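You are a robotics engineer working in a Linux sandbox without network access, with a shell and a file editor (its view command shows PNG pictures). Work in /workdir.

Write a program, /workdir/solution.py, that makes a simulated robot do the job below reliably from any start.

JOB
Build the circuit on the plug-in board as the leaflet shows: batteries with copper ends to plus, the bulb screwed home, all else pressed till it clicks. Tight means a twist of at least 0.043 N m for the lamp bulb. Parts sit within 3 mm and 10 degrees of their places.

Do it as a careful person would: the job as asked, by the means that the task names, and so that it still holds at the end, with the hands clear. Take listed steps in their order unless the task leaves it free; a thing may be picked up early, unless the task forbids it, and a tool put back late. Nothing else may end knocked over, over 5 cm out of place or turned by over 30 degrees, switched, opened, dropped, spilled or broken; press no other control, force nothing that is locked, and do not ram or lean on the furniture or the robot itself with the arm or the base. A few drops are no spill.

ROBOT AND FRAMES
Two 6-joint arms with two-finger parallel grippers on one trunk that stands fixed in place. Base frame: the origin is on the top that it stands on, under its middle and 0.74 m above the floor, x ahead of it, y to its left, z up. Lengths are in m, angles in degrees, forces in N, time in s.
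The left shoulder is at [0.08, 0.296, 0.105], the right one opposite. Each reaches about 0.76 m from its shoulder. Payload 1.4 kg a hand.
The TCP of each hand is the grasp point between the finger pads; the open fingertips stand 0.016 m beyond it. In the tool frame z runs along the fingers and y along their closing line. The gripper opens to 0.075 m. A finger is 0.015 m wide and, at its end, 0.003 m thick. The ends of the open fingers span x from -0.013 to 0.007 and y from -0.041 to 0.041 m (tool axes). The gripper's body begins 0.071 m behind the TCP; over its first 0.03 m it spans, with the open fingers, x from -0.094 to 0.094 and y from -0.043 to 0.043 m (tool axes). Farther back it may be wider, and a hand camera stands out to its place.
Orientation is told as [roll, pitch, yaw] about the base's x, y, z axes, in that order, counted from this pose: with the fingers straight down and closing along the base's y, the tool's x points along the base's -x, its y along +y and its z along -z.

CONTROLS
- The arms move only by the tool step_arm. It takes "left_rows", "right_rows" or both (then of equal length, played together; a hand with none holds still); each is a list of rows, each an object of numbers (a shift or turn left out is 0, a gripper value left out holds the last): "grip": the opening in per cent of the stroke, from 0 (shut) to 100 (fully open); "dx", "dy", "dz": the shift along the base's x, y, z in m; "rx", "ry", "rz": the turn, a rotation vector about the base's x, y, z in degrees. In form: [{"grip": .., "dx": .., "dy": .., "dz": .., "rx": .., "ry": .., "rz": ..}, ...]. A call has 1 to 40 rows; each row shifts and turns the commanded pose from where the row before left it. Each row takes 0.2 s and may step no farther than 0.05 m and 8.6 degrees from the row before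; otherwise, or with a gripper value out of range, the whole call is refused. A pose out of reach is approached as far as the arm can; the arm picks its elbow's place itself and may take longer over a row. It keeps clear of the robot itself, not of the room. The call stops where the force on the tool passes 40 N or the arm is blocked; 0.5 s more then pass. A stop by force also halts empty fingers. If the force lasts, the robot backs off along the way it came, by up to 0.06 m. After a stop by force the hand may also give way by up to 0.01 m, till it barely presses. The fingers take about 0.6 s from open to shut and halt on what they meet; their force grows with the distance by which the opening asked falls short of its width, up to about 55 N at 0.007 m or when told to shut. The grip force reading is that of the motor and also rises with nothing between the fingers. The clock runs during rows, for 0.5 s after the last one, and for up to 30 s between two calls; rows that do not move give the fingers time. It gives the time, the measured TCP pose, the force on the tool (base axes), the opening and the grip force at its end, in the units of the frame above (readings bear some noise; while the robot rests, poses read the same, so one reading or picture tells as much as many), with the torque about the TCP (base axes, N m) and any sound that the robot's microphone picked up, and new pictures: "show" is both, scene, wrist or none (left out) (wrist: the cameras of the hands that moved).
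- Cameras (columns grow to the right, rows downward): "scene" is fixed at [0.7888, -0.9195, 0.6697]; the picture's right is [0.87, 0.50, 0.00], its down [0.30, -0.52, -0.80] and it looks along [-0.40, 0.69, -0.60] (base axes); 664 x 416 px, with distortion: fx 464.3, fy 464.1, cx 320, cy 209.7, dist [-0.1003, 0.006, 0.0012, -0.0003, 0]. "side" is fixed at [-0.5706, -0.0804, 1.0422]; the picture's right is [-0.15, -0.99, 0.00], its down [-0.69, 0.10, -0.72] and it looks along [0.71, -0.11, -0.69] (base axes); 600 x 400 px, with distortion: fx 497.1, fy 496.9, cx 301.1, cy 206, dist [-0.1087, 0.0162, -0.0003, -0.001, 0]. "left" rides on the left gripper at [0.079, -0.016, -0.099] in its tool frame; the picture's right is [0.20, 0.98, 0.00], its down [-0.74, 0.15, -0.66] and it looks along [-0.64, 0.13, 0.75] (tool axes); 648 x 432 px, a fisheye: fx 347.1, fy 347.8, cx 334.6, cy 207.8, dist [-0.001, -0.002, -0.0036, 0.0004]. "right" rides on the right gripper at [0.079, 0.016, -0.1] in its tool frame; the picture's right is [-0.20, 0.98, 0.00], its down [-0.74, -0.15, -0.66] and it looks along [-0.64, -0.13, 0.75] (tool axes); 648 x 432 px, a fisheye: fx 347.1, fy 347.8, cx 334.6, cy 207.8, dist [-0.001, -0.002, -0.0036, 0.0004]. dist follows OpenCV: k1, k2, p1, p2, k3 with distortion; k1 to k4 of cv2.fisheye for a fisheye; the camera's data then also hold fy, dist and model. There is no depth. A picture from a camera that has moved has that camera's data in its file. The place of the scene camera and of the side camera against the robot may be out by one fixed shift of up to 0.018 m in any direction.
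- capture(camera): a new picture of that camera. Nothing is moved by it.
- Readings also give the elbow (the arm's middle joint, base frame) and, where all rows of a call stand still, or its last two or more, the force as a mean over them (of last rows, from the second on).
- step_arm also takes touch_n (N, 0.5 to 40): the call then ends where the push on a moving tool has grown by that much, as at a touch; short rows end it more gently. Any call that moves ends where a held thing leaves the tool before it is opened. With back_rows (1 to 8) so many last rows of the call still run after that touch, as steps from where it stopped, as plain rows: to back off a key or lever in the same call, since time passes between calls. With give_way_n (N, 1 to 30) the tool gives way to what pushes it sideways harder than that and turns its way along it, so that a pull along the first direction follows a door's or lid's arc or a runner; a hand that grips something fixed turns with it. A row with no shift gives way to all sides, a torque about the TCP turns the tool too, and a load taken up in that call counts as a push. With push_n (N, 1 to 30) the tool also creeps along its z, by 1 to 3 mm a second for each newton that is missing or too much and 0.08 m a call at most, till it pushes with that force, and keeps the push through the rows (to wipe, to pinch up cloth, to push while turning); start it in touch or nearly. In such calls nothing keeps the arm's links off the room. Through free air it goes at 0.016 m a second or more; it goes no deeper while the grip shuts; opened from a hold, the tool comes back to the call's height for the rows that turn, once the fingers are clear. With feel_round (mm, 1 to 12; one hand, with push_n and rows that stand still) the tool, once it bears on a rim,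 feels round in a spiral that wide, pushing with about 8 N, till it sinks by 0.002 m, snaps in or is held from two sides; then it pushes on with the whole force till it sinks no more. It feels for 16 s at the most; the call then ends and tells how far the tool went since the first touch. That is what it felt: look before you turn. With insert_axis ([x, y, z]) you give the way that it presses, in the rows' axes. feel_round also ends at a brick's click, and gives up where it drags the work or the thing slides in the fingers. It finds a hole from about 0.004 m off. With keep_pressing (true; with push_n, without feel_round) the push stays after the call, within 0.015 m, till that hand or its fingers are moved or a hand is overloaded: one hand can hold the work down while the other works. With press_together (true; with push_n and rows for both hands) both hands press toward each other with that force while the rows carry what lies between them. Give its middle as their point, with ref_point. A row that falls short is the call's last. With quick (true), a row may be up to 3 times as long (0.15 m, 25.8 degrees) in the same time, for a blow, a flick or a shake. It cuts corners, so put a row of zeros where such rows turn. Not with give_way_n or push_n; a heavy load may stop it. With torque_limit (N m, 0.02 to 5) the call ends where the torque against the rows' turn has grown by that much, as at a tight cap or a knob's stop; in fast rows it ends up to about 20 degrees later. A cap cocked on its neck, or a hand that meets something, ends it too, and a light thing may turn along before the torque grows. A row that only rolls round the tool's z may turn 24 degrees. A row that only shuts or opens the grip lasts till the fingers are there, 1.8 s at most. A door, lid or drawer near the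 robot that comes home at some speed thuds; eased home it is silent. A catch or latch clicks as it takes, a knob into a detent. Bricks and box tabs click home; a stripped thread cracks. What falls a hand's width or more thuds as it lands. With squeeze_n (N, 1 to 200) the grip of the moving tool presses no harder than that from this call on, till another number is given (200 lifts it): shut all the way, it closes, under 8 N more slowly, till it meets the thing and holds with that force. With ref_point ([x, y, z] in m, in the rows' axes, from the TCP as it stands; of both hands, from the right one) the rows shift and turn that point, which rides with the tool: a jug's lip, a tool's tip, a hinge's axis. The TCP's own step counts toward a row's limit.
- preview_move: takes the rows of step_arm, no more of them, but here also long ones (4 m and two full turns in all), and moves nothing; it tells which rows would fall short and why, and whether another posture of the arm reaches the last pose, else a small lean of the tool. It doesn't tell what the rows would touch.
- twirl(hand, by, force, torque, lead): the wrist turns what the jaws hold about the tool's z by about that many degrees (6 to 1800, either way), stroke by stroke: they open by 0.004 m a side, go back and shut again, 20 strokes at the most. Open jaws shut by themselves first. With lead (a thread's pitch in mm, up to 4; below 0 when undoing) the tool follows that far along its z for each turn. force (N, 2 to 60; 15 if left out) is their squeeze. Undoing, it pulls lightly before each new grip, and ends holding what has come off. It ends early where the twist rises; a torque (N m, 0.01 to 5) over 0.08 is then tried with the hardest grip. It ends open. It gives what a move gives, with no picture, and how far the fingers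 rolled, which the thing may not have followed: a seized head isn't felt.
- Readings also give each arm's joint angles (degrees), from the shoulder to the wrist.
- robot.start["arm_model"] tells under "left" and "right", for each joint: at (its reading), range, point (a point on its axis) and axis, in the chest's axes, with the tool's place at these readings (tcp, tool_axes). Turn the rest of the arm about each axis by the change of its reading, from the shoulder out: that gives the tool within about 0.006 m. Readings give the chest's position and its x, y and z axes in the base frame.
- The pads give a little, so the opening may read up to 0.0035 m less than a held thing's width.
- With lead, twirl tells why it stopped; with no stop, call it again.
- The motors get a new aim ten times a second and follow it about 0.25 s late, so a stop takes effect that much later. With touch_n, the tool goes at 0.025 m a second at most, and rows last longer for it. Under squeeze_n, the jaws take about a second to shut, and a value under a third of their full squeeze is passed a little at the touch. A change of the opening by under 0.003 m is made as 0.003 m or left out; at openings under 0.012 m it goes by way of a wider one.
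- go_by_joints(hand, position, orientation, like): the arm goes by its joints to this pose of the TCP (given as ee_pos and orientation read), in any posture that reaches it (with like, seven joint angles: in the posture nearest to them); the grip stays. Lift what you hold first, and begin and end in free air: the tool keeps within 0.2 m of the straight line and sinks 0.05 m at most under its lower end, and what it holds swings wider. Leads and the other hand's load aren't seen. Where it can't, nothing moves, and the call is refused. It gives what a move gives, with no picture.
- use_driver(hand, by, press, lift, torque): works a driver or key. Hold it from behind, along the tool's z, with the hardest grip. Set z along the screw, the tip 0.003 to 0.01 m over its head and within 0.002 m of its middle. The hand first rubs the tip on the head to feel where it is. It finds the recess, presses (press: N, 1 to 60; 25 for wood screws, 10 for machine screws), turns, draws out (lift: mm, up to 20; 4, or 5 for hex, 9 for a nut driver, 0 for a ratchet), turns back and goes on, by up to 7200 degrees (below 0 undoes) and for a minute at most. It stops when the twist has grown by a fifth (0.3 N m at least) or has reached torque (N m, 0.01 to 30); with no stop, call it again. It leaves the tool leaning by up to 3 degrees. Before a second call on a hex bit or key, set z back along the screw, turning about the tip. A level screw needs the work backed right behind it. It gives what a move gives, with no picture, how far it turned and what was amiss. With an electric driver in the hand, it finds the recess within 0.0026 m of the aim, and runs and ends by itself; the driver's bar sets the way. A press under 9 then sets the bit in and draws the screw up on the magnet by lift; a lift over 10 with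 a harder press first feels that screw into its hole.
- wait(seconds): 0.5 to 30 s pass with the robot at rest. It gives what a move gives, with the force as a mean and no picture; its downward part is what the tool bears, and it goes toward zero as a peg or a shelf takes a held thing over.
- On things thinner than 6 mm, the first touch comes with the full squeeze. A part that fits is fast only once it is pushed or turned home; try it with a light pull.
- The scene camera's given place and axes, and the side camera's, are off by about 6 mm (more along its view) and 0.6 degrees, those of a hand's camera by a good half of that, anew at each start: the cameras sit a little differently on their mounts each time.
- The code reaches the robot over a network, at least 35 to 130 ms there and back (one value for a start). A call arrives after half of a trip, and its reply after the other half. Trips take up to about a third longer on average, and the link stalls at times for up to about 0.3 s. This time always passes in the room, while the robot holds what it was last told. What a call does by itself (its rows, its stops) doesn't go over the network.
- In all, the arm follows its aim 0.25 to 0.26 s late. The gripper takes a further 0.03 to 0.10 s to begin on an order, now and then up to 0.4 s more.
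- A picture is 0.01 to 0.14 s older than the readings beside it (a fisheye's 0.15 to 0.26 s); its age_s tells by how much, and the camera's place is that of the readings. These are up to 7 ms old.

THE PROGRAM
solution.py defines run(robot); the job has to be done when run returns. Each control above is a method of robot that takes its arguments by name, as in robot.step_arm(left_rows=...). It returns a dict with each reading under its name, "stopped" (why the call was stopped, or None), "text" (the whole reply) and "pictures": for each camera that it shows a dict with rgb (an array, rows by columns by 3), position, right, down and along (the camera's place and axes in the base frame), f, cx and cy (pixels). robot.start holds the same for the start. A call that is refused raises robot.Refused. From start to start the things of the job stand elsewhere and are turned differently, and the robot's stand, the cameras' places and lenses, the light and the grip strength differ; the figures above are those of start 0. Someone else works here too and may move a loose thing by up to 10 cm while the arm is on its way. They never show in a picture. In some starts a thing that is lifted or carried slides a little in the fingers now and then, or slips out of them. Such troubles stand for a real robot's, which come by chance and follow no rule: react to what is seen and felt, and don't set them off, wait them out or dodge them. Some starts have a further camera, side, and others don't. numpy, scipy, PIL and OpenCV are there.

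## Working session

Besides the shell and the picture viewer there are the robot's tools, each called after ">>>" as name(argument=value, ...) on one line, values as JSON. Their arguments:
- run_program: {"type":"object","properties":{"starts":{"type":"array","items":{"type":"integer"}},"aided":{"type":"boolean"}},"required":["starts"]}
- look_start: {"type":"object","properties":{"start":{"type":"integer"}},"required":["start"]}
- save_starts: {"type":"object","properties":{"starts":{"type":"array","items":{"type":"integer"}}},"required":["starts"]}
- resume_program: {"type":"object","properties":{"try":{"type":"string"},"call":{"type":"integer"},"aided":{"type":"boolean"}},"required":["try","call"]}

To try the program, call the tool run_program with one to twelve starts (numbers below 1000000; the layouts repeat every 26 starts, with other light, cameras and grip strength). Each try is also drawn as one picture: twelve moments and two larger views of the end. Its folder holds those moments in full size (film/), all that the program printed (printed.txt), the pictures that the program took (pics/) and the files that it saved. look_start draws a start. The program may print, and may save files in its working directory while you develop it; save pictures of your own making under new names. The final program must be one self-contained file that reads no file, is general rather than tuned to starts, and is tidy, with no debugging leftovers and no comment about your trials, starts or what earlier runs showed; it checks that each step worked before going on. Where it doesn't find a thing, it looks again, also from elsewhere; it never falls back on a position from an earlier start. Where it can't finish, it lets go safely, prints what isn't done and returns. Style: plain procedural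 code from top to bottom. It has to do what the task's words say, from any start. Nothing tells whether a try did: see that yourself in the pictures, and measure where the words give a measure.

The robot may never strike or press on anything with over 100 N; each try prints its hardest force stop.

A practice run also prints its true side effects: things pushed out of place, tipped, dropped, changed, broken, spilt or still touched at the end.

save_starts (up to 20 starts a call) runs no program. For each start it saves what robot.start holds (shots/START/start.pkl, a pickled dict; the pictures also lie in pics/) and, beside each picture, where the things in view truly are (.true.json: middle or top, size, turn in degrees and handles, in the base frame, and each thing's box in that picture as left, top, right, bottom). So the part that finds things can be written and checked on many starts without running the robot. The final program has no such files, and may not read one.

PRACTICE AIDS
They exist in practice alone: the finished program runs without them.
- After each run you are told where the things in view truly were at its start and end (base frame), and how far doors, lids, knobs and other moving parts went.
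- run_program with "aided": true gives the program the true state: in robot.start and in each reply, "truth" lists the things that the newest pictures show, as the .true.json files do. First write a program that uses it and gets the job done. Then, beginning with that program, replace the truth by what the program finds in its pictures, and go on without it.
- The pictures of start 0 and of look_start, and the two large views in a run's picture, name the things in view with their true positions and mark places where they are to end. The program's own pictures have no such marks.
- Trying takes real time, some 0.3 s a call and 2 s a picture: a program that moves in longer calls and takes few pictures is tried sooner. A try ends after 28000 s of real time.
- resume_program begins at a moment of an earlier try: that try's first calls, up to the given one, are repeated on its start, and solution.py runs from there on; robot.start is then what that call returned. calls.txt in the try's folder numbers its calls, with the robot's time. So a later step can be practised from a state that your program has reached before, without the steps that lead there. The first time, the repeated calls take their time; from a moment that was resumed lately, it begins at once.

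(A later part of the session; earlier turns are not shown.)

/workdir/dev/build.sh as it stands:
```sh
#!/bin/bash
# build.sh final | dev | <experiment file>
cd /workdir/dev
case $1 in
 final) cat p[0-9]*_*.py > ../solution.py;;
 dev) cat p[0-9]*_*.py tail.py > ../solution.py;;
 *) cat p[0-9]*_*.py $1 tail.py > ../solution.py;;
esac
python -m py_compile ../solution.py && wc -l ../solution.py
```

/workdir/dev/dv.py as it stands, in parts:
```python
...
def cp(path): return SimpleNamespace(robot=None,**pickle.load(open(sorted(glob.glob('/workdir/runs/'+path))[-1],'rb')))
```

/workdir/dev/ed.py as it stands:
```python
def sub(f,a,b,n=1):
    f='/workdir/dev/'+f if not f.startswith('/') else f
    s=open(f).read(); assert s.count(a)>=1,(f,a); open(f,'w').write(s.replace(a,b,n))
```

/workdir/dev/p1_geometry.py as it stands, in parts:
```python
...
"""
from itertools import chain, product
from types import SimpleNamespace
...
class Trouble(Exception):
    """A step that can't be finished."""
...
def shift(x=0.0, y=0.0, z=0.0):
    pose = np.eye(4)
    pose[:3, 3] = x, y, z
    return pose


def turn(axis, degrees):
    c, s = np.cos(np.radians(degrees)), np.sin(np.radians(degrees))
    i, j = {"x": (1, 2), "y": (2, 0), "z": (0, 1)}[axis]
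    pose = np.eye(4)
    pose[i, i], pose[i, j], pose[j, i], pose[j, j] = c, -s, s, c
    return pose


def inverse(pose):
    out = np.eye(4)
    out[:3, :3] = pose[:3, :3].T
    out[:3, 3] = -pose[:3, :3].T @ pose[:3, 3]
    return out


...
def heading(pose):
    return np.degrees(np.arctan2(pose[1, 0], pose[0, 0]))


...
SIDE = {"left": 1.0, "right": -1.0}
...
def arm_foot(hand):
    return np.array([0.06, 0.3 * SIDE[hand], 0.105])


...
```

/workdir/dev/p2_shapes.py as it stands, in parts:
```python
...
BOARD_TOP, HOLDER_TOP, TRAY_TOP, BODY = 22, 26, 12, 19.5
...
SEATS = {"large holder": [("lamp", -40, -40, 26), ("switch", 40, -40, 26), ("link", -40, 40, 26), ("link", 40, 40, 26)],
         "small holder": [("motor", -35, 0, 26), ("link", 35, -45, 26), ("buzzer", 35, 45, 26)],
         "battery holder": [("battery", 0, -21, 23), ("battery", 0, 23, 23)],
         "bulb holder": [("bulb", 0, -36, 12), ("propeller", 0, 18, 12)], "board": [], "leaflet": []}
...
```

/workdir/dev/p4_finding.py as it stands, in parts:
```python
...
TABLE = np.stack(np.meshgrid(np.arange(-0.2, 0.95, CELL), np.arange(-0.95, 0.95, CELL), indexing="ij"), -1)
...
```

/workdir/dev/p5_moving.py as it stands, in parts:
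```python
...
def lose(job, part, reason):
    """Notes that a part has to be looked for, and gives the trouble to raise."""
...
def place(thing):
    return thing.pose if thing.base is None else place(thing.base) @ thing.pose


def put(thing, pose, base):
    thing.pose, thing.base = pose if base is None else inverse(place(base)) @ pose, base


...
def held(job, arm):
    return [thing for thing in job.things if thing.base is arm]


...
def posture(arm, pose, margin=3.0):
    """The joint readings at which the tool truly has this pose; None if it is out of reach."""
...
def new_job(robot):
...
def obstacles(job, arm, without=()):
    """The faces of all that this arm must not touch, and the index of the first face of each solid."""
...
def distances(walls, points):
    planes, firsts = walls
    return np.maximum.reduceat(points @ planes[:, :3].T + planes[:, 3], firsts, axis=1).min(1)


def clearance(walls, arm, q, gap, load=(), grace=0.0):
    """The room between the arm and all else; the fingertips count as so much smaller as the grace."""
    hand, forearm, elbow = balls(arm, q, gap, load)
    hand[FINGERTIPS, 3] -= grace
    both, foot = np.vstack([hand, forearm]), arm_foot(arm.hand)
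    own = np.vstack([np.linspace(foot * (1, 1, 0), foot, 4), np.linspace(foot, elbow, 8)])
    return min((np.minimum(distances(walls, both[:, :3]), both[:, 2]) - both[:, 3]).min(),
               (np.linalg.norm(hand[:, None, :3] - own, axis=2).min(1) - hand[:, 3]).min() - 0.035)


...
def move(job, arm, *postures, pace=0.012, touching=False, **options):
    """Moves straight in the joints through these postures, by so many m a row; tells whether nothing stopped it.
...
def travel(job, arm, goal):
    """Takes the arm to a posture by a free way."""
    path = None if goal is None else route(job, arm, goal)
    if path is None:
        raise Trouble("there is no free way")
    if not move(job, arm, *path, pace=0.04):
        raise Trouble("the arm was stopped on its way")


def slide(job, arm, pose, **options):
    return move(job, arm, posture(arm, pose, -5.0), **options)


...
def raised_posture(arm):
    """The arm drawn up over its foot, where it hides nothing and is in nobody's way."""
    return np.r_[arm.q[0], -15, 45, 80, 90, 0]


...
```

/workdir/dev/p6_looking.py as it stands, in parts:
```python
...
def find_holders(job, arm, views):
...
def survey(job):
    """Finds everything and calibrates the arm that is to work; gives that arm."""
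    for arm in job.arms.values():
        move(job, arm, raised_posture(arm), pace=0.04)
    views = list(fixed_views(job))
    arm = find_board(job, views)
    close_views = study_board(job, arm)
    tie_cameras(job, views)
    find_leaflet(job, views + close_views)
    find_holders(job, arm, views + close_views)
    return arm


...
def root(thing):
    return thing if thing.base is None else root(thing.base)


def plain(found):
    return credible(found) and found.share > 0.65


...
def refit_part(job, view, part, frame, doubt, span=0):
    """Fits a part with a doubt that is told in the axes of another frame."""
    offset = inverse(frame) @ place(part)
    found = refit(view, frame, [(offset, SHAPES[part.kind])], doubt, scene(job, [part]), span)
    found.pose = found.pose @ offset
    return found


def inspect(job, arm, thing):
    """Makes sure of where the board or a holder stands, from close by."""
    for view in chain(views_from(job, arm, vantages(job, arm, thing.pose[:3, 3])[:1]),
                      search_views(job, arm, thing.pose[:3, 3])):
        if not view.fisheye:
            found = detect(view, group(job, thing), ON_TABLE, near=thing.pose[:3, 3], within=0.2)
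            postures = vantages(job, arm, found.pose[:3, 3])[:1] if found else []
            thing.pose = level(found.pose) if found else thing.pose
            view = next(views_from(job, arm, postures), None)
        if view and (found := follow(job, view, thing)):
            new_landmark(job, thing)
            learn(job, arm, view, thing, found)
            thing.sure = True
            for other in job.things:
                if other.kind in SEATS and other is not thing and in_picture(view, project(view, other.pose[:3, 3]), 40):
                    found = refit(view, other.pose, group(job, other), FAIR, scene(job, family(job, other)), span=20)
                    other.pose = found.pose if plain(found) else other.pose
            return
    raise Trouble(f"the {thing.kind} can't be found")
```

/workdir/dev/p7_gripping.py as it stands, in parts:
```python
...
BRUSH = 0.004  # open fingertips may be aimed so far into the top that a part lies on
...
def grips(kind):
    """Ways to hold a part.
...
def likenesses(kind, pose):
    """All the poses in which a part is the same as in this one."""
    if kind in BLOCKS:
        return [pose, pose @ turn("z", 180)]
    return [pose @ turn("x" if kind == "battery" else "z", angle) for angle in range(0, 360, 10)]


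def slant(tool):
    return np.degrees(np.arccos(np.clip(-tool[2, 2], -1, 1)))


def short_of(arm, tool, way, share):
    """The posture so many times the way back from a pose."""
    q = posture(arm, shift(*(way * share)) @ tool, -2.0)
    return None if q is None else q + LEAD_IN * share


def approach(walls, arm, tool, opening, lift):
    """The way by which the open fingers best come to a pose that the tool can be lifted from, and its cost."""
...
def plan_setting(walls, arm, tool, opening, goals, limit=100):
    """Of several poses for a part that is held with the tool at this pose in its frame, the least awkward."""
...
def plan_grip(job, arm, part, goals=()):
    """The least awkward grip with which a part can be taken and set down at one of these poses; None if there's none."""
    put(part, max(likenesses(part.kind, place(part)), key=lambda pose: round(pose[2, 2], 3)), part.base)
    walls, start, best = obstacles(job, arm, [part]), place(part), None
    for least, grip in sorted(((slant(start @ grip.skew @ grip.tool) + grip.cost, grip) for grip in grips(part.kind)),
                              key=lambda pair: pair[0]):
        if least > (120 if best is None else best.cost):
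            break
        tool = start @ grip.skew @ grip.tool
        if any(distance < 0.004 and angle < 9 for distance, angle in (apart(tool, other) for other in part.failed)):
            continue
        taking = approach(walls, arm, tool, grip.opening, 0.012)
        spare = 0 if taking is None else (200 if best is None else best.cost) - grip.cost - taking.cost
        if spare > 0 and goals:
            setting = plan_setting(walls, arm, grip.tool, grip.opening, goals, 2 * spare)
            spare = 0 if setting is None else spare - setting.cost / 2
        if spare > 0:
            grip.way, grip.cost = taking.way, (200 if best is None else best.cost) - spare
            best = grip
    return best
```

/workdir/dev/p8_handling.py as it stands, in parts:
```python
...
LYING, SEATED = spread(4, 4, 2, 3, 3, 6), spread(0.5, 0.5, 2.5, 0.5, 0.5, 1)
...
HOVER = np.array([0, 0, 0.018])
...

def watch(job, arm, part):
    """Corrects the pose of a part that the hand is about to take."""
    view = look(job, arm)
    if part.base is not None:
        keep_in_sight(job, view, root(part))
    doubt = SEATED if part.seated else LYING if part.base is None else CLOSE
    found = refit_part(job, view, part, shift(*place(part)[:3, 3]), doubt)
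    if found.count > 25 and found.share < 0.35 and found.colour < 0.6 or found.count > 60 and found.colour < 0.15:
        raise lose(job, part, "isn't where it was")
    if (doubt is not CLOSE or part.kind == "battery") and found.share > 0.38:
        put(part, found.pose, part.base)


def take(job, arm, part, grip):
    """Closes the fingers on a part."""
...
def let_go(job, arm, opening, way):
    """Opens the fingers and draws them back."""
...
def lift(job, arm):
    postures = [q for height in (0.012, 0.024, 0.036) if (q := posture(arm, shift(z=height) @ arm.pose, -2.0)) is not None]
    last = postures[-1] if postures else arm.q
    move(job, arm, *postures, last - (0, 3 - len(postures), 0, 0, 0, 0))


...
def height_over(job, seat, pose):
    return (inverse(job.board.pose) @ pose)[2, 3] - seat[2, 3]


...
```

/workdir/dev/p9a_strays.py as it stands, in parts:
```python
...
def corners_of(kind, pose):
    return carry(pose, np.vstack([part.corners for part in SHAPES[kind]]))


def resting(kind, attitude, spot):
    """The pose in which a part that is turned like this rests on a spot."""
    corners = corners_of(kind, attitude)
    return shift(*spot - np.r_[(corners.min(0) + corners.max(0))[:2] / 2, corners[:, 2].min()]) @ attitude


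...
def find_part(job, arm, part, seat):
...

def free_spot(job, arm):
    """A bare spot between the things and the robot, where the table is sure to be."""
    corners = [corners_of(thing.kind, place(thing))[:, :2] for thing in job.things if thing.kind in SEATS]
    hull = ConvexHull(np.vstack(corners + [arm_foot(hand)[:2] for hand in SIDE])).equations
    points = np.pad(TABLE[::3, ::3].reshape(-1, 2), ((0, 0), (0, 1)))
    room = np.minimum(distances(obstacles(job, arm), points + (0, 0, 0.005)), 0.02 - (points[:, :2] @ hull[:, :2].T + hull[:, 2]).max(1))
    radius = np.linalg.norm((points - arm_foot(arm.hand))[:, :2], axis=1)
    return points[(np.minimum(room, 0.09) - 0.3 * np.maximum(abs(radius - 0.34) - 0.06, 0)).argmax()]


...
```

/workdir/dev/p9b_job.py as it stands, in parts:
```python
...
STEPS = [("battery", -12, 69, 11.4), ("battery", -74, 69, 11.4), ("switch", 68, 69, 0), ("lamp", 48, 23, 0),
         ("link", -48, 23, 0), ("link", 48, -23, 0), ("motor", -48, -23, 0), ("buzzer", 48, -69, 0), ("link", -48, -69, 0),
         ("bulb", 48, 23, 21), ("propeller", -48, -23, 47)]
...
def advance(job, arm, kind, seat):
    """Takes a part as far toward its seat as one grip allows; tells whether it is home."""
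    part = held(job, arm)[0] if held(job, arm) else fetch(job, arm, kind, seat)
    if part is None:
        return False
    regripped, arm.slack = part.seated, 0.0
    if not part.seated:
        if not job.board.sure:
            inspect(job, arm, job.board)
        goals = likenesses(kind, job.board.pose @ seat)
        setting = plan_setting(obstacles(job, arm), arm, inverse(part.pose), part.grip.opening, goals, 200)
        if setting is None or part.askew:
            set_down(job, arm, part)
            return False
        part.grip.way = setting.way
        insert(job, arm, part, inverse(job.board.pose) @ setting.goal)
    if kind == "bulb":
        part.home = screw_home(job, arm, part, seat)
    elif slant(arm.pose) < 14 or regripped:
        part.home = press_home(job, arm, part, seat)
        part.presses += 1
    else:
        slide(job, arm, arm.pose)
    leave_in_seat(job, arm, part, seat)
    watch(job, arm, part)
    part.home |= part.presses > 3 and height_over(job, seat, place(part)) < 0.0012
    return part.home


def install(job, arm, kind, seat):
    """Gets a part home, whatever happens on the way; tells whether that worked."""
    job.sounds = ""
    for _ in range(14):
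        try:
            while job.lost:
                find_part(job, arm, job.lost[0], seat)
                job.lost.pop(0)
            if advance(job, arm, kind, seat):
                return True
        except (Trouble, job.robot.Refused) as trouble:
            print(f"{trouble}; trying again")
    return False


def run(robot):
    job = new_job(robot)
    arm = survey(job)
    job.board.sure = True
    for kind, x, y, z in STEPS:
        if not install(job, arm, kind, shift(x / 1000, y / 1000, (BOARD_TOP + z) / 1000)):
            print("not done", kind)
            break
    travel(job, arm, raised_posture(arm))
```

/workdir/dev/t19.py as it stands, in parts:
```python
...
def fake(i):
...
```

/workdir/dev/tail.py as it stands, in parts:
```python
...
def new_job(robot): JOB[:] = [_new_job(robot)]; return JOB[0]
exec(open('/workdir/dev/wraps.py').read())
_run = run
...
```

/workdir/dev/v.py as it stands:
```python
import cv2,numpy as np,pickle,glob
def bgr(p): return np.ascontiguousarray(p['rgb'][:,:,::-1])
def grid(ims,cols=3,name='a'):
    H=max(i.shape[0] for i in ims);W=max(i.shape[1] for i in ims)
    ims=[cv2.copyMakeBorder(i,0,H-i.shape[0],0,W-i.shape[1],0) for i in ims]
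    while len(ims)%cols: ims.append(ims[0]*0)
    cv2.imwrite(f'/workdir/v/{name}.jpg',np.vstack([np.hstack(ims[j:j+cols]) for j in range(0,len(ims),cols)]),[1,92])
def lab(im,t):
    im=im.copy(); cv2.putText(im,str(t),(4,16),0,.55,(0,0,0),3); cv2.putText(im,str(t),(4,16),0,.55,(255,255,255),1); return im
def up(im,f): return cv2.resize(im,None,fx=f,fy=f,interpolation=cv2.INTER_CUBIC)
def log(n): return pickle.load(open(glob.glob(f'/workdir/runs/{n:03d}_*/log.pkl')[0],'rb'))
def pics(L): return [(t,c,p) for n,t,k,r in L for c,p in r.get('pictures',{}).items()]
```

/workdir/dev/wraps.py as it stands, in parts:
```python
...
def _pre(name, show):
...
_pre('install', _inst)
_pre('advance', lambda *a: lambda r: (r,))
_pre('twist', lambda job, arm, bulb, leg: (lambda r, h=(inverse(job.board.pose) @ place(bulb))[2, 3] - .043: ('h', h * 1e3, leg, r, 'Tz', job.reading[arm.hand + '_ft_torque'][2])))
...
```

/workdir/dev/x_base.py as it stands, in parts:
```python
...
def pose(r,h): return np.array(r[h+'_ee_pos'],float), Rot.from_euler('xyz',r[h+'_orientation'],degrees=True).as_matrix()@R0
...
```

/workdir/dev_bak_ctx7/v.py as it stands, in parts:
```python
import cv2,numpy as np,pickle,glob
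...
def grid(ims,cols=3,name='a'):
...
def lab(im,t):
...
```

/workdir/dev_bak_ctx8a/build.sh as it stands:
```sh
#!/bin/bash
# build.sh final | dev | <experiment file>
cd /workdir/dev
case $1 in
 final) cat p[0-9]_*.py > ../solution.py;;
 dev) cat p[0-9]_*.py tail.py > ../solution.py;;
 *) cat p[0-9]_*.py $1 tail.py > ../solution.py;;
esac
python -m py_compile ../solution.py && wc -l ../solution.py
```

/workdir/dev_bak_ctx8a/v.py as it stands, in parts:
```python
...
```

```bash
cd /workdir/dev; cat > t43.py <<'E'
from dv import *
job=cp('025_start118/cp_end.pkl'); arm=job.arms['right']
part=[t for t in job.things if t.kind=='link' and t.base is None][0]
seat=shift(-.048,.023,.022); goals=likenesses('link',job.board.pose@seat)
print(place(part),part.failed)
t=time.time(); g=plan_grip(job,arm,part); print(g and (slant(place(part)@g.tool),g.cost,g.width),time.time()-t)
walls=obstacles(job,arm,[part]); start=place(part)
for grip in grips('link'):
    tool=start@grip.tool
    if slant(tool)<70:
        q=posture(arm,tool); a=approach(walls,arm,tool,grip.opening,.012); s=plan_setting(walls,arm,grip.tool,grip.opening,goals,200)
        print(round(slant(tool)),grip.width,None if q is None else (np.round(q),round(clearance(walls,arm,q,grip.opening,grace=BRUSH)*1e3,1)),a and round(a.cost),s and round(s.cost), round(min(slant(g@grip.tool) for g in goals)))
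print(free_spot(job,arm))
E
python t43.py
```

```text
[[-0.1657 -0.066  -0.984   0.2855]
 [-0.9856 -0.0221  0.1674  0.0702]
 [-0.0328  0.9976 -0.0614  0.0118]
 [ 0.      0.      0.      1.    ]] []
(np.float64(2.3933936611429645), np.float64(34.705987775809405), 0.05) 0.06297922134399414
69 0.05 (array([ 80.,  36.,  97.,  44., 161.,  86.]), np.float64(-37.6)) None 38 25
64 0.05 (array([ 79.,  34.,  97.,  43., 156.,  83.]), np.float64(-26.2)) None None 30
59 0.05 (array([ 77.,  32.,  97.,  43., 151.,  81.]), np.float64(-15.4)) None None 35
54 0.05 (array([ 75.,  31.,  96.,  43., 145.,  79.]), np.float64(-15.4)) None None 40
49 0.05 (array([ 73.,  31.,  95.,  44., 140.,  77.]), np.float64(-12.7)) None None 45
44 0.05 (array([ 72.,  30.,  94.,  45., 135.,  75.]), np.float64(-8.1)) None None 50
39 0.05 (array([ 70.,  30.,  93.,  47., 130.,  74.]), np.float64(-0.5)) None None 55
34 0.05 (array([ 68.,  30.,  91.,  48., 124.,  72.]), np.float64(2.9)) 51 None 60
29 0.05 (array([ 65.,  31.,  89.,  50., 119.,  71.]), np.float64(3.0)) 46 None 65
24 0.05 (array([ 63.,  32.,  87.,  52., 114.,  69.]), np.float64(3.1)) 40 None 70
19 0.05 (array([ 61.,  33.,  85.,  54., 109.,  67.]), np.float64(3.4)) 34 None 75
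14 0.05 (array([ 59.,  34.,  82.,  57., 104.,  66.]), np.float64(3.7)) 27 None 80
9 0.05 (array([57., 36., 79., 59., 99., 64.]), np.float64(4.1)) 20 None 85
4 0.05 (array([56., 38., 76., 62., 95., 62.]), np.float64(4.6)) 13 None 90
2 0.05 (array([54., 41., 73., 65., 90., 61.]), np.float64(4.9)) 10 None 95
7 0.05 (array([52., 44., 69., 69., 86., 59.]), np.float64(4.9)) 14 None 100
12 0.05 (array([51., 47., 65., 72., 82., 57.]), np.float64(4.9)) 19 None 105
17 0.05 (array([49., 50., 61., 76., 77., 55.]), np.float64(5.0)) 29 None 110
22 0.05 (array([48., 54., 56., 81., 74., 52.]), np.float64(5.2)) 42 None 115
27 0.05 None None None 120
32 0.05 None None None 125
37 0.05 None None None 130
42 0.05 None None None 135
47 0.05 None None None 140
47 0.05 None None None 140
42 0.05 None None None 135
37 0.05 None None None 130
32 0.05 None None None 125
27 0.05 None None None 120
22 0.05 None None None 115
17 0.05 None None None 110
12 0.05 (array([  61.,   36.,   79.,   67.,   81., -113.]), np.float64(3.9)) 28 None 105
7 0.05 (array([  63.,   34.,   82.,   64.,   86., -111.]), np.float64(4.2)) 20 None 100
2 0.05 (array([  65.,   33.,   85.,   60.,   90., -108.]), np.float64(4.5)) 14 None 95
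4 0.05 (array([  67.,   32.,   87.,   58.,   95., -106.]), np.float64(4.4)) 15 None 90
9 0.05 (array([  69.,   32.,   89.,   55.,  100., -104.]), np.float64(4.2)) 21 None 85
14 0.05 (array([  71.,   32.,   91.,   53.,  105., -102.]), np.float64(4.1)) 27 None 80
19 0.05 (array([  73.,   32.,   93.,   51.,  110., -101.]), np.float64(4.0)) 32 None 75
24 0.05 (array([ 75.,  32.,  94.,  49., 116., -99.]), np.float64(4.1)) 37 None 70
29 0.05 (array([ 76.,  33.,  95.,  47., 121., -97.]), np.float64(4.2)) 41 None 65
34 0.05 (array([ 78.,  34.,  96.,  46., 126., -96.]), np.float64(0.3)) None 80 60
39 0.05 (array([ 80.,  36.,  97.,  45., 131., -94.]), np.float64(-9.1)) None 71 55
44 0.05 (array([ 81.,  37.,  97.,  44., 136., -92.]), np.float64(-11.2)) None 66 50
49 0.05 (array([ 82.,  39.,  97.,  43., 141., -90.]), np.float64(-19.2)) None 61 45
54 0.05 (array([ 83.,  42.,  97.,  43., 146., -89.]), np.float64(-28.5)) None 56 40
59 0.05 (array([ 84.,  44.,  96.,  43., 151., -87.]), np.float64(-39.0)) None 50 35
64 0.05 (array([ 84.,  47.,  95.,  43., 156., -84.]), np.float64(-46.5)) None 44 30
69 0.05 (array([ 85.,  50.,  94.,  44., 161., -82.]), np.float64(-55.0)) None 37 25
[ 0.505 -0.305  0.   ]
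```

```bash
cd /workdir/dev; nproc; python - <<'E'
from ed import sub
sub('p5_moving.py','''               (np.linalg.norm(hand[:, None, :3] - own, axis=2).min(1) - hand[:, 3]).min() - 0.035)''',
'''               (np.linalg.norm(hand[:, None, :3] - own, axis=2).min(1) - hand[:, 3]).min() - 0.035,
               np.linalg.norm(forearm[-1, :3] - foot) - 0.162)''')
sub('p5_moving.py','''    if not move(job, arm, *path, pace=0.04):
        raise''','''    if not move(job, arm, *path, pace=0.04) or abs(arm.q - goal).max() > 10:
        raise''')
s=open('p9a_strays.py').read()
a=s.index('def free_spot'); 
s=s[:a]+'''def free_spots(job, arm):
    """The roomiest bare spots between the things and the robot, where the table is sure to be."""
    corners = [corners_of(thing.kind, place(thing))[:, :2] for thing in job.things if thing.kind in SEATS]
    hull = ConvexHull(np.vstack(corners + [arm_foot(hand)[:2] for hand in SIDE])).equations
    walls, points, spots = obstacles(job, arm), np.pad(TABLE[::3, ::3].reshape(-1, 2), ((0, 0), (0, 1))), []
    room = np.min([distances(walls, points + (0, 0, z)) for z in (0.005, 0.07, 0.14)], axis=0)
    inside = 0.045 - (points[:, :2] @ hull[:, :2].T + hull[:, 2]).max(1)
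    radius = np.linalg.norm((points - arm_foot(arm.hand))[:, :2], axis=1)
    score = np.minimum(room, 0.1) - 0.3 * np.maximum(abs(radius - 0.32) - 0.08, 0) - (np.minimum(room, inside) < 0.04)
    while len(spots) < 5 and (not spots or score.max() > -0.5):
        spots.append(points[score.argmax()])
        score[np.linalg.norm(points - spots[-1], axis=1) < 0.07] = -2
    return spots


def set_down(job, arm, part, goals=()):
    """Lays the held part on the table in one of these poses, or else turned as little as may be."""
    walls, tool, attitude = obstacles(job, arm), inverse(part.pose), shift(*-place(part)[:3, 3]) @ place(part)
    anyhow = [[resting(part.kind, turn("z", yaw) @ turn("y", lean) @ attitude, spot)
               for yaw in range(0, 360, 20) for lean in (0, -30, 30)] for spot in free_spots(job, arm)]
    settings = (plan_setting(walls, arm, tool, part.grip.opening, choices, 200) for choices in [goals, *anyhow])
    setting = next(filter(None, settings), None)
    if setting is None:
        raise Trouble(f"there is no place for the {part.kind}")
    travel(job, arm, short_of(arm, setting.goal @ tool, HOVER, 1.8))
    move(job, arm, short_of(arm, setting.goal @ tool, HOVER, 0.6))
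    slide(job, arm, shift(z=-0.002) @ setting.goal @ tool, pace=0.004)
    let_go(job, arm, part.grip.opening, setting.way)
    lose(job, part, "has been laid down")


def stations(job, arm, part, goals):
    """Poses on the table for a part, first those from which it is most easily brought to one of the goals."""
    pose, base, rated = part.pose, part.base, []
    roll = {"battery": 0, "bulb": 77, "propeller": 0}.get(part.kind, 90)
    for spot, yaw in product(free_spots(job, arm), range(0, 360, 20)):
        station = resting(part.kind, turn("z", yaw) @ turn("x", roll), spot)
        put(part, station, None)
        grip = plan_grip(job, arm, part, goals)
        rated.append((grip.cost if grip else 999, station))
    part.pose, part.base = pose, base
    return [station for _, station in sorted(rated, key=lambda pair: pair[0])]


def turn_over(job, arm, part, goals):
    """Lays a part that can't be taken straight to its seat on a free spot, in a pose that is closer to that."""
    for station in stations(job, arm, part, goals):
        choices = likenesses(part.kind, station)
        if grip := plan_grip(job, arm, part, choices):
            take(job, arm, part, grip)
            lift(job, arm)
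            return set_down(job, arm, part, choices)
    raise Trouble(f"the {part.kind} can't be gripped")
'''
open('p9a_strays.py','w').write(s)
s=open('p9b_job.py').read()
a=s.index('def install')
s=s[:a]+'''def install(job, arm, kind, seat):
    """Gets a part home, whatever happens on the way."""
    job.sounds, troubles = "", []
    for _ in range(20):
        try:
            while job.lost:
                find_part(job, arm, job.lost[0], seat)
                job.lost.pop(0)
            if part := advance(job, arm, kind, seat):
                return part
        except (Trouble, job.robot.Refused) as trouble:
            troubles.append(str(trouble))
            if troubles.count(str(trouble)) > 4:
                raise
            print(f"{trouble}; trying again")
    raise Trouble(f"the {kind} doesn't go home")


def has_come_loose(job, view, part, seat):
    """Tells whether a picture shows that a part isn't home any more."""
    found = refit_part(job, view, part, shift(*place(part)[:3, 3]), SEATED)
    if absent(found):
        lose(job, part, "is gone")
    elif found.count > 60 and found.share > 0.6 and height_over(job, seat, found.pose) > 0.003:
        put(part, found.pose, job.board)
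        part.home = False
    return not part.home


def withdraw(job, arm):
    """Lays down what the hand still holds, and takes the hand clear of everything."""
    for part in held(job, arm):
        with suppress(Trouble, job.robot.Refused):
            let_go(job, arm, part.grip.opening, part.grip.way) if part.seated else set_down(job, arm, part)
    try:
        travel(job, arm, raised_posture(arm))
    except (Trouble, job.robot.Refused):
        move(job, arm, arm.q - (0, 12, 0, 0, 0, 0))


def run(robot):
    job, done = new_job(robot), {}
    seats = [shift(x / 1000, y / 1000, (BOARD_TOP + z) / 1000) for _, x, y, z in STEPS]
    try:
        arm = survey(job)
        for _ in range(2):
            for step, (kind, *_) in enumerate(STEPS):
                if step not in done:
                    done[step] = install(job, arm, kind, seats[step])
            view = inspect(job, arm, job.board)
            done = {step: part for step, part in done.items() if not has_come_loose(job, view, part, seats[step])}
            if len(done) == len(STEPS):
                break
    except (Trouble, robot.Refused) as trouble:
        print(f"Giving up: {trouble}.")
    for arm in job.arms.values():
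        withdraw(job, arm)
    undone = [f"{kind} at ({x}, {y}) mm" for step, (kind, x, y, _) in enumerate(STEPS) if step not in done]
    print("Not done: " + ", ".join(undone) + "." if undone else "The circuit is built.")
'''
s=s.replace('''grip allows; tells whether it is home."""''','''grip allows; gives the part if it is home."""')'''[:-2]).replace("    if part is None:\n        return False","    if part is None:\n        return None").replace("            set_down(job, arm, part)\n            return False","            return set_down(job, arm, part)").replace("    return part.home\n","    return part if part.home else None\n")
open('p9b_job.py','w').write(s)
sub('p1_geometry.py','from itertools import','from contextlib import suppress\nfrom itertools import')
sub('p8_handling.py','''def watch(job''','''def absent(found):
    return found.count > 25 and found.share < 0.35 and found.colour < 0.6 or found.count > 60 and found.colour < 0.15


def watch(job''')
sub('p8_handling.py','''    if found.count > 25 and found.share < 0.35 and found.colour < 0.6 or found.count > 60 and found.colour < 0.15:
        raise''','''    if absent(found):
        raise''')
sub('p6_looking.py','''                    other.pose = found.pose if plain(found) else other.pose
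            return
''','''                    other.pose = found.pose if plain(found) else other.pose
            return view
''')
sub('p6_looking.py','''"""Makes sure of where the board or a holder stands, from close by."""''','''"""Makes sure of where the board or a holder stands, from close by; gives the picture."""''')
sub('p6_looking.py','''    find_holders(job, arm, views + close_views)
''','''    find_holders(job, arm, views + close_views)
    job.board.sure = True
''')
sub('wraps.py',"_pre('advance', lambda *a: lambda r: (r,))","_pre('advance', lambda *a: lambda r: (bool(r),))\n_wrap('has_come_loose', lambda r, job, view, part, seat: (part.kind, r))")
E
grep -n "gives the part" p9b_job.py; sed -n 28,52p p9b_job.py; (python t19.py 0 > /tmp/a0 &  python t19.py 1 > /tmp/a1; wait); sort -n /tmp/a0 /tmp/a1 | cut -c1-175
```

```text
2
34:    """Takes a part as far toward its seat as one grip allows; gives the part if it is home."""
                lift(job, arm)
            return part
    return turn_over(job, arm, parts[0], goals)


def advance(job, arm, kind, seat):
    """Takes a part as far toward its seat as one grip allows; gives the part if it is home."""
    part = held(job, arm)[0] if held(job, arm) else fetch(job, arm, kind, seat)
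    if part is None:
        return None
    regripped, arm.slack = part.seated, 0.0
    if not part.seated:
        if not job.board.sure:
            inspect(job, arm, job.board)
        goals = likenesses(kind, job.board.pose @ seat)
        setting = plan_setting(obstacles(job, arm), arm, inverse(part.pose), part.grip.opening, goals, 200)
        if setting is None or part.askew:
            return set_down(job, arm, part)
        part.grip.way = setting.way
        insert(job, arm, part, inverse(job.board.pose) @ setting.goal)
    if kind == "bulb":
        part.home = screw_home(job, arm, part, seat)
    elif slant(arm.pose) < 14 or regripped:
        part.home = press_home(job, arm, part, seat)
        part.presses += 1
 0 bat 29/25 s  0 c 48 bat 36/30 s  0 c 62 swi 15/15  lam  5/ 5  lin  0/ 0  lin 15/15  mot  0/ 0  buz  0/ 0  lin 30/30  bul  0/ 0  pro  0/ 0  5s
 1 bat 51/50 s  0 c 95 bat 55/55 s  0 c 98 swi 10/10  lam  0/ 0  lin  0/ 0  lin 10/10  mot  0/ 0  buz  0/ 0  lin 20/20  bul  0/ 0  pro  0/ 0  9s
 2 bat 57/55 s  0 c125 SLACK9 bat 57/45 s  7 c137 swi 15/15  lam  5/ 5  lin  0/ 0  lin 15/15  mot  0/ 0  buz  0/ 0  lin 30/30  bul  0/ 0  pro  0/ 0  14s
 3 bat 42/35 s  0 c 75 bat 45/30 s  0 c 91 swi 15/15  lam  5/ 5  lin  0/ 0  lin 10/10  mot  0/ 0  buz  0/ 0  lin 25/25  bul  0/ 0  pro  0/ 0  8s
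 4 bat 46/45 s -7 c 94 bat 48/41 s  0 c100 swi 10/10  lam  0/ 0  lin  0/ 0  lin  5/ 5  mot  0/ 0  buz  0/ 0  lin 20/20  bul  5/ 5  pro  0/ 0  10s
 5 bat 54/40 s  0 c110 bat 48/45 s-14 c136 swi 20/20  lam 10/10  lin  0/ 0  lin 10/10  mot  5/ 5  buz  0/ 0  lin 25/25  bul  0/ 0  pro  0/ 0  11s
 6 bat 48/40 s  0 c 90 bat 52/45 s  0 c 96 swi 10/10  lam  0/ 0  lin  0/ 0  lin  5/ 5  mot  0/ 0  buz  0/ 0  lin 20/20  bul  0/ 0  pro  0/ 0  10s
 7 bat 40/40 s  0 c 61 bat 41/40 s  0 c 64 swi  5/ 5  lam  0/ 0  lin  0/ 0  lin  0/ 0  mot  0/ 0  buz  0/ 0  lin 15/15  bul  0/ 0  pro  0/ 0  6s
 8 bat 21/16 s  0 c 32 bat 25/21 s  0 c 40 swi 10/10  lam  0/ 0  lin  0/ 0  lin  5/ 5  mot  0/ 0  buz  0/ 0  lin 20/20  bul  0/ 0  pro  0/ 0  3s
 9 bat 50/50 s  0 c 83 bat 52/45 s  0 c 94 swi 15/15  lam  5/ 5  lin  0/ 0  lin 10/10  mot  0/ 0  buz  0/ 0  lin 25/25  bul  0/ 0  pro  0/ 0  10s
10 bat 31/10 s  0 c 54 bat 41/10 s  0 c 70 swi 10/10  lam  0/ 0  lin  0/ 0  lin  5/ 5  mot  0/ 0  buz  0/ 0  lin 20/20  bul  0/ 0  pro 15/15  6s
11 bat 52/45 s  0 c 94 bat 57/45 s  0 c106 swi 10/10  lam  0/ 0  lin  0/ 0  lin 10/10  mot  0/ 0  buz  0/ 0  lin 25/25  bul  5/ 5  pro  0/ 0  10s
12 bat 36/30 s  0 c 61 bat 42/35 s  0 c 75 swi 20/20  lam  5/ 5  lin  0/ 0  lin 10/10  mot  0/ 0  buz  0/ 0  lin 25/25  bul  0/ 0  pro  0/ 0  7s
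13 bat  0/ 0 s  0 c  5 bat  0/ 0 s  0 c  7 swi 20/20  lam  0/ 0  lin  0/ 0  lin  0/ 0  mot  5/ 5  buz  0/ 0  lin  0/ 0L bul 25/25  pro 30/30  2s
14 bat  5/ 5 s  0 c 10 bat 10/ 0 s  0 c 13 swi  0/ 0  lam  0/ 0  lin  0/ 0  lin  0/ 0  mot  0/ 0  buz  0/ 0  lin  0/ 0  bul  0/ 0  pro  0/ 0  4s
15 bat 36/30 s  0 c 61 bat 41/30 s  0 c 76 swi 15/15  lam  0/ 0  lin  0/ 0  lin  5/ 5  mot  0/ 0  buz  0/ 0  lin 15/15  bul  0/ 0  pro  0/ 0  7s
16 bat  0/ 0 s  0 c  4 bat  0/ 0 s  0 c  4 swi  0/ 0  lam  0/ 0  lin  0/ 0  lin  0/ 0  mot 25/25  buz 15/15  lin 10/10  bul 45/45  pro 45/45  2s
17 bat 50/50 s  0 c 78 bat 57/40 s  0 c113 swi 10/10  lam  0/ 0  lin  0/ 0  lin  5/ 5  mot  0/ 0  buz  0/ 0  lin 15/15  bul  0/ 0  pro  0/ 0  10s
18 bat 41/10 s  0 c 70 bat 56/11 s  0 c 93 swi 10/10  lam  0/ 0  lin  0/ 0  lin  5/ 5  mot  0/ 0  buz  0/ 0  lin 15/15  bul  0/ 0  pro  0/ 0  8s
19 bat  5/ 5 s  0 c  9 bat  5/ 5 s  0 c  9 swi 25/25  lam 15/15  lin  0/ 0  lin 30/30  mot  0/ 0  buz  0/ 0  lin 45/45  bul  0/ 0  pro  0/ 0  3s
20 bat 52/45 s  0 c 93 bat 57/45 s  0 c105 swi 15/15  lam  0/ 0  lin  0/ 0  lin  5/ 5  mot  0/ 0  buz  0/ 0  lin 20/20  bul  0/ 0  pro  0/ 0  9s
21 bat 33/30 s  0 c 54 bat 36/35 s  0 c 56 swi 15/15  lam  5/ 5  lin  0/ 0  lin 10/10  mot 15/15  buz  0/ 0  lin 25/25  bul  5/ 5  pro  0/ 0  5s
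22 bat  0/ 0 s  0 c  2 bat 10/10 s  0 c 21 swi  0/ 0  lam  0/ 0  lin  0/ 0  lin  0/ 0  mot 20/20  buz 10/10  lin  5/ 5  bul 40/40  pro 40/40  2s
23 bat 25/21 s  0 c 40 bat 31/30 s  0 c 49 swi 10/10  lam  0/ 0  lin  0/ 0  lin  5/ 5  mot  0/ 0  buz  0/ 0  lin 20/20  bul  0/ 0  pro  0/ 0  5s
24 bat 56/50 s  7 c130 bat 54/40 s-14 c152 swi 20/20  lam  5/ 5  lin  0/ 0  lin 15/15  mot  0/ 0  buz  0/ 0  lin 30/30  bul  0/ 0  pro  0/ 0  10s
25 bat 38/30 s  0 c 69 bat 45/35 s  0 c 82 swi 15/15  lam  0/ 0  lin  0/ 0  lin 10/10  mot  0/ 0  buz  0/ 0  lin 25/25  bul  0/ 0  pro  0/ 0  9s
```

```bash
cd /workdir/dev; python - <<'E'
from ed import sub
sub('p7_gripping.py','''    walls, start, best = obstacles(job, arm, [part]), place(part), None
''','''    walls, start, best = obstacles(job, arm, [part]), place(part), None
    twisted = 0 if part.base is None else heading(inverse(root(part).origin[0]) @ root(part).pose)
''')
sub('p7_gripping.py','''        taking = approach(walls, arm, tool, grip.opening, 0.012)
        spare''','''        if heading(grip.skew) and abs(twisted + heading(grip.skew)) > 22:
            continue
        taking = approach(walls, arm, tool, grip.opening, 0.012)
        spare''')
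E
cat > t44.py <<'E'
from t19 import *
for i in range(26):
    job,arm=fake(i); s='%2d'%i; t0=time.time()
    for k,*g in G:
        g=job.board.pose@shift(*np.array(g)/1e3); goals=likenesses(k,g)
        p=[p for p in job.things if p.kind==k and not p.home][0]
        if k!='battery':
            st=stations(job,arm,p,goals); c=[]
            for x in st[:4]:
                put(p,x,None); b=plan_grip(job,arm,p,goals); c.append(round(b.cost) if b else 0)
            s+=' %s %s'%(k[:3],'/'.join(map(str,c[::3])))
        put(p,g,job.board); p.home=True
    print(s,len(free_spots(job,arm)),'%.0fs'%(time.time()-t0),flush=True)
E
nohup python t44.py > /tmp/t44.out 2>&1 &
./build.sh dev
```

```text
1779 ../solution.py
```

>>> run_program(starts=[213,232,227,230,219])

```text
start 213: the program ran to its end; ended at 190 s after 114 calls; force stops 0; side effects: none; picture: runs/026_start213/film.png
truly, at the start (base frame, m): circuit board middle [0.406, -0.165, 0.02], turned -50.0 degrees; battery middle [0.714, -0.446, 0.023], turned -27.0 degrees; battery middle [0.734, -0.407, 0.023], turned -27.0 degrees; switch block middle [0.587, -0.402, 0.035], turned -14.0 degrees; link block middle [0.124, -0.155, 0.03], turned -38.0 degrees; lamp block middle [0.51, -0.383, 0.036], turned -14.0 degrees; motor block middle [0.096, -0.076, 0.048], turned -38.0 degrees; link block middle [0.529, -0.305, 0.03], turned -14.0 degrees; link block middle [0.607, -0.325, 0.03], turned -14.0 degrees; buzzer block middle [0.179, -0.084, 0.035], turned -38.0 degrees; lamp bulb middle [0.204, 0.066, 0.03], turned -79.0 degrees; toy propeller middle [0.258, 0.072, 0.023], turned -79.0 degrees; bulb holder middle [0.24, 0.073, 0.011], turned -79.0 degrees; leaflet middle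 [0.637, -0.069, 0.133], turned -41.0 degrees; small block holder middle [0.124, -0.098, 0.013], turned -38.0 degrees
truly, at the end (base frame, m): circuit board middle [0.406, -0.165, 0.02], turned -50.0 degrees; battery middle [0.41, -0.064, 0.04], turned -50.0 degrees; battery middle [0.45, -0.111, 0.034], turned -50.0 degrees; switch block middle [0.587, -0.402, 0.035], turned -14.0 degrees; link block middle [0.124, -0.155, 0.03], turned -38.0 degrees; lamp block middle [0.51, -0.383, 0.036], turned -14.0 degrees; motor block middle [0.096, -0.076, 0.048], turned -38.0 degrees; link block middle [0.529, -0.305, 0.03], turned -14.0 degrees; link block middle [0.607, -0.325, 0.03], turned -14.0 degrees; buzzer block middle [0.179, -0.084, 0.035], turned -38.0 degrees; lamp bulb middle [0.204, 0.066, 0.03], turned -79.0 degrees; toy propeller middle [0.258, 0.072, 0.023], turned -79.0 degrees
a place is out of reach; trying again
the battery has slid in the fingers; trying again
the battery isn't where it was; trying again
the battery isn't where it was; trying again
the battery isn't where it was; trying again
the battery isn't where it was; trying again
Giving up: the battery isn't where it was.
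Not done: battery at (-74, 69) mm, switch at (68, 69) mm, lamp at (48, 23) mm, link at (-48, 23) mm, link at (48, -23) mm, motor at (-48, -23) mm, buzzer at (48, -69) mm, link at (-48, -69) mm, bulb at (48, 23) mm, propeller at (-48, -23) mm.
calls 115 pics 41 real 275 cpu 36

start 232: the program ran to its end; ended at 645 s after 399 calls; force stops 0; side effects: none; picture: runs/026_start232/film.png
truly, at the start (base frame, m): circuit board middle [0.369, -0.211, 0.02], turned -62.0 degrees; battery middle [0.703, -0.499, 0.023], turned -21.0 degrees; battery middle [0.719, -0.458, 0.023], turned -21.0 degrees; switch block middle [0.559, -0.423, 0.035], turned -41.0 degrees; link block middle [0.236, -0.06, 0.03], turned -43.0 degrees; lamp block middle [0.498, -0.37, 0.036], turned -41.0 degrees; motor block middle [0.216, 0.021, 0.048], turned -43.0 degrees; link block middle [0.551, -0.31, 0.03], turned -41.0 degrees; link block middle [0.611, -0.362, 0.03], turned -41.0 degrees; buzzer block middle [0.297, 0.005, 0.035], turned -43.0 degrees; lamp bulb middle [0.062, 0.082, 0.03], turned -43.0 degrees; toy propeller middle [0.103, 0.118, 0.023], turned -43.0 degrees; small block holder middle [0.241, -0.003, 0.013], turned -43.0 degrees; leaflet middle [0.616, -0.013, 0.133], turned -45.0 degrees; bulb holder middle [0.087, 0.108, 0.011], turned -43.0 degrees; large block holder middle [0.555, -0.366, 0.013], turned -41.0 degrees
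truly, at the end (base frame, m): circuit board middle [0.37, -0.212, 0.02], turned -62.0 degrees; battery middle [0.396, -0.113, 0.034], turned -62.0 degrees; battery middle [0.425, -0.168, 0.033], turned -62.0 degrees; switch block middle [0.106, -0.125, 0.011], turned -121.0 degrees; link block middle [0.236, -0.06, 0.03], turned -43.0 degrees; lamp block middle [0.493, -0.366, 0.036], turned -44.0 degrees; motor block middle [0.216, 0.021, 0.048], turned -43.0 degrees; link block middle [0.548, -0.309, 0.03], turned -44.0 degrees; link block middle [0.605, -0.363, 0.03], turned -44.0 degrees; buzzer block middle [0.297, 0.005, 0.035], turned -43.0 degrees; lamp bulb middle [0.062, 0.082, 0.03], turned -43.0 degrees; toy propeller middle [0.103, 0.118, 0.023], turned -43.0 degrees
the battery holder has moved; trying again
the battery couldn't be gripped; trying again
the battery holder has moved; trying again
the battery couldn't be gripped; trying again
the battery has slid in the fingers; trying again
the switch isn't where it was; trying again
the switch can't be found; trying again
the switch can't be found; trying again
the switch can't be found; trying again
the switch can't be found; trying again
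Giving up: the switch can't be found.
Not done: switch at (68, 69) mm, lamp at (48, 23) mm, link at (-48, 23) mm, link at (48, -23) mm, motor at (-48, -23) mm, buzzer at (48, -69) mm, link at (-48, -69) mm, bulb at (48, 23) mm, propeller at (-48, -23) mm.
calls 400 pics 176 real 855 cpu 88

start 227: the program ran to its end; ended at 879 s after 518 calls; force stops 0; side effects: circuit link0 is still touched; circuit switch does not stay where it was left; circuit holder does not stay where it was left; circuit link1 does not stay where it was left; picture: runs/026_start227/film.png
truly, at the start (base frame, m): circuit board middle [0.406, -0.166, 0.02], turned -28.0 degrees; battery middle [0.475, -0.46, 0.023], turned -27.0 degrees; battery middle [0.495, -0.421, 0.023], turned -27.0 degrees; switch block middle [0.605, -0.359, 0.035], turned -43.0 degrees; link block middle [0.195, -0.084, 0.03], turned -40.0 degrees; lamp block middle [0.546, -0.305, 0.036], turned -43.0 degrees; motor block middle [0.171, -0.004, 0.048], turned -40.0 degrees; link block middle [0.601, -0.246, 0.03], turned -43.0 degrees; link block middle [0.659, -0.3, 0.03], turned -43.0 degrees; buzzer block middle [0.254, -0.015, 0.035], turned -40.0 degrees; lamp bulb middle [0.155, 0.114, 0.03], turned -46.0 degrees; toy propeller middle [0.197, 0.148, 0.023], turned -46.0 degrees; battery holder middle [0.485, -0.442, 0.011], turned -27.0 degrees; large block holder middle [0.603, -0.302, 0.013], turned -43.0 degrees; bulb holder middle [0.181, 0.139, 0.011], turned -46.0 degrees; small block holder middle [0.198, -0.027, 0.013], turned -40.0 degrees
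truly, at the end (base frame, m): circuit board middle [0.362, -0.446, 0.446], turned -27.0 degrees; battery middle [0.37, -0.376, 0.457], turned -28.0 degrees; battery middle [0.328, -0.353, 0.418], turned -28.0 degrees; switch block middle [0.427, -0.405, 0.507], turned -28.0 degrees; link block middle [0.334, -0.406, 0.424], turned 153.0 degrees; lamp block middle [0.396, -0.44, 0.489], turned -27.0 degrees; motor block middle [0.306, -0.446, 0.432], turned 153.0 degrees; link block middle [0.383, -0.483, 0.479], turned -28.0 degrees; link block middle [0.66, -0.3, 0.03], turned -43.0 degrees; buzzer block middle [0.363, -0.525, 0.476], turned 152.0 degrees; lamp bulb middle [0.155, 0.114, 0.03], turned -46.0 degrees; toy propeller middle [0.197, 0.148, 0.023], turned -46.0 degrees
the link isn't where it was; trying again
the link can't be found; trying again
the board isn't where it was; trying again
the board isn't where it was; trying again
the arm was stopped on its way; trying again
the arm was stopped on its way; trying again
the arm was stopped on its way; trying again
the arm was stopped on its way; trying again
Giving up: the arm was stopped on its way.
Not done: link at (-48, -69) mm, bulb at (48, 23) mm, propeller at (-48, -23) mm.
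calls 519 pics 187 real 1557 cpu 264

start 230: the program ran to its end; ended at 363 s after 257 calls; force stops 0; side effects: none; picture: runs/026_start230/film.png
truly, at the start (base frame, m): circuit board middle [0.348, 0.274, 0.02], turned -121.0 degrees; battery middle [0.09, -0.09, 0.023], turned -102.0 degrees; battery middle [0.133, -0.099, 0.023], turned -102.0 degrees; switch block middle [0.138, 0.073, 0.035], turned -138.0 degrees; link block middle [0.465, 0.471, 0.03], turned -149.0 degrees; lamp block middle [0.198, 0.127, 0.036], turned -138.0 degrees; motor block middle [0.549, 0.468, 0.048], turned -149.0 degrees; link block middle [0.251, 0.067, 0.03], turned -138.0 degrees; link block middle [0.192, 0.014, 0.03], turned -138.0 degrees; buzzer block middle [0.511, 0.394, 0.035], turned -149.0 degrees; lamp bulb middle [0.613, 0.602, 0.03], turned -156.0 degrees; toy propeller middle [0.631, 0.55, 0.023], turned -156.0 degrees; battery holder middle [0.11, -0.095, 0.011], turned -102.0 degrees; large block holder middle [0.195, 0.07, 0.013], turned -138.0 degrees; leaflet middle [0.551, 0.033, 0.133], turned -131.0 degrees; small block holder middle [0.519, 0.45, 0.013], turned -149.0 degrees
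truly, at the end (base frame, m): circuit board middle [0.348, 0.274, 0.02], turned -121.0 degrees; battery middle [0.09, -0.09, 0.023], turned -102.0 degrees; battery middle [0.133, -0.099, 0.023], turned -102.0 degrees; switch block middle [0.138, 0.073, 0.035], turned -138.0 degrees; link block middle [0.465, 0.471, 0.03], turned -149.0 degrees; lamp block middle [0.198, 0.127, 0.036], turned -138.0 degrees; motor block middle [0.549, 0.468, 0.048], turned -149.0 degrees; link block middle [0.251, 0.067, 0.03], turned -138.0 degrees; link block middle [0.192, 0.014, 0.03], turned -138.0 degrees; buzzer block middle [0.511, 0.394, 0.035], turned -149.0 degrees; lamp bulb middle [0.613, 0.602, 0.03], turned -156.0 degrees; toy propeller middle [0.631, 0.55, 0.023], turned -156.0 degrees
the battery holder can't be found; trying again
the battery holder can't be found; trying again
the battery holder can't be found; trying again
the battery holder can't be found; trying again
Giving up: the battery holder can't be found.
Not done: battery at (-12, 69) mm, battery at (-74, 69) mm, switch at (68, 69) mm, lamp at (48, 23) mm, link at (-48, 23) mm, link at (48, -23) mm, motor at (-48, -23) mm, buzzer at (48, -69) mm, link at (-48, -69) mm, bulb at (48, 23) mm, propeller at (-48, -23) mm.
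calls 258 pics 130 real 486 cpu 55

start 219: the program ran to its end; ended at 700 s after 489 calls; force stops 0; side effects: none; picture: runs/026_start219/film.png
truly, at the start (base frame, m): circuit board middle [0.412, -0.17, 0.02], turned -42.0 degrees; battery middle [0.741, -0.393, 0.023], turned -52.0 degrees; battery middle [0.776, -0.365, 0.023], turned -52.0 degrees; switch block middle [0.496, -0.457, 0.035], turned -63.0 degrees; link block middle [0.185, -0.09, 0.03], turned -53.0 degrees; lamp block middle [0.46, -0.385, 0.036], turned -63.0 degrees; motor block middle [0.179, -0.007, 0.048], turned -53.0 degrees; link block middle [0.532, -0.349, 0.03], turned -63.0 degrees; link block middle [0.568, -0.421, 0.03], turned -63.0 degrees; buzzer block middle [0.257, -0.036, 0.035], turned -53.0 degrees; lamp bulb middle [0.061, 0.097, 0.03], turned -52.0 degrees; toy propeller middle [0.106, 0.127, 0.023], turned -52.0 degrees; large block holder middle [0.514, -0.403, 0.013], turned -63.0 degrees; leaflet middle [0.602, -0.01, 0.133], turned -41.0 degrees; small block holder middle [0.2, -0.035, 0.013], turned -53.0 degrees; bulb holder middle [0.089, 0.119, 0.011], turned -52.0 degrees
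truly, at the end (base frame, m): circuit board middle [0.412, -0.17, 0.02], turned -42.0 degrees; battery middle [0.449, -0.11, 0.033], turned -41.0 degrees; battery middle [0.403, -0.069, 0.033], turned -43.0 degrees; switch block middle [0.509, -0.165, 0.031], turned -42.0 degrees; link block middle [0.392, -0.121, 0.026], turned 138.0 degrees; lamp block middle [0.463, -0.185, 0.032], turned -42.0 degrees; motor block middle [0.361, -0.155, 0.044], turned 138.0 degrees; link block middle [0.433, -0.219, 0.026], turned -42.0 degrees; link block middle [0.33, -0.189, 0.026], turned -42.0 degrees; buzzer block middle [0.402, -0.254, 0.031], turned 138.0 degrees; lamp bulb middle [0.463, -0.185, 0.06], turned -153.0 degrees; toy propeller middle [0.359, -0.159, 0.08], turned -122.0 degrees
the battery has slid in the fingers; trying again
The circuit is built.
calls 490 pics 111 real 1112 cpu 62
```

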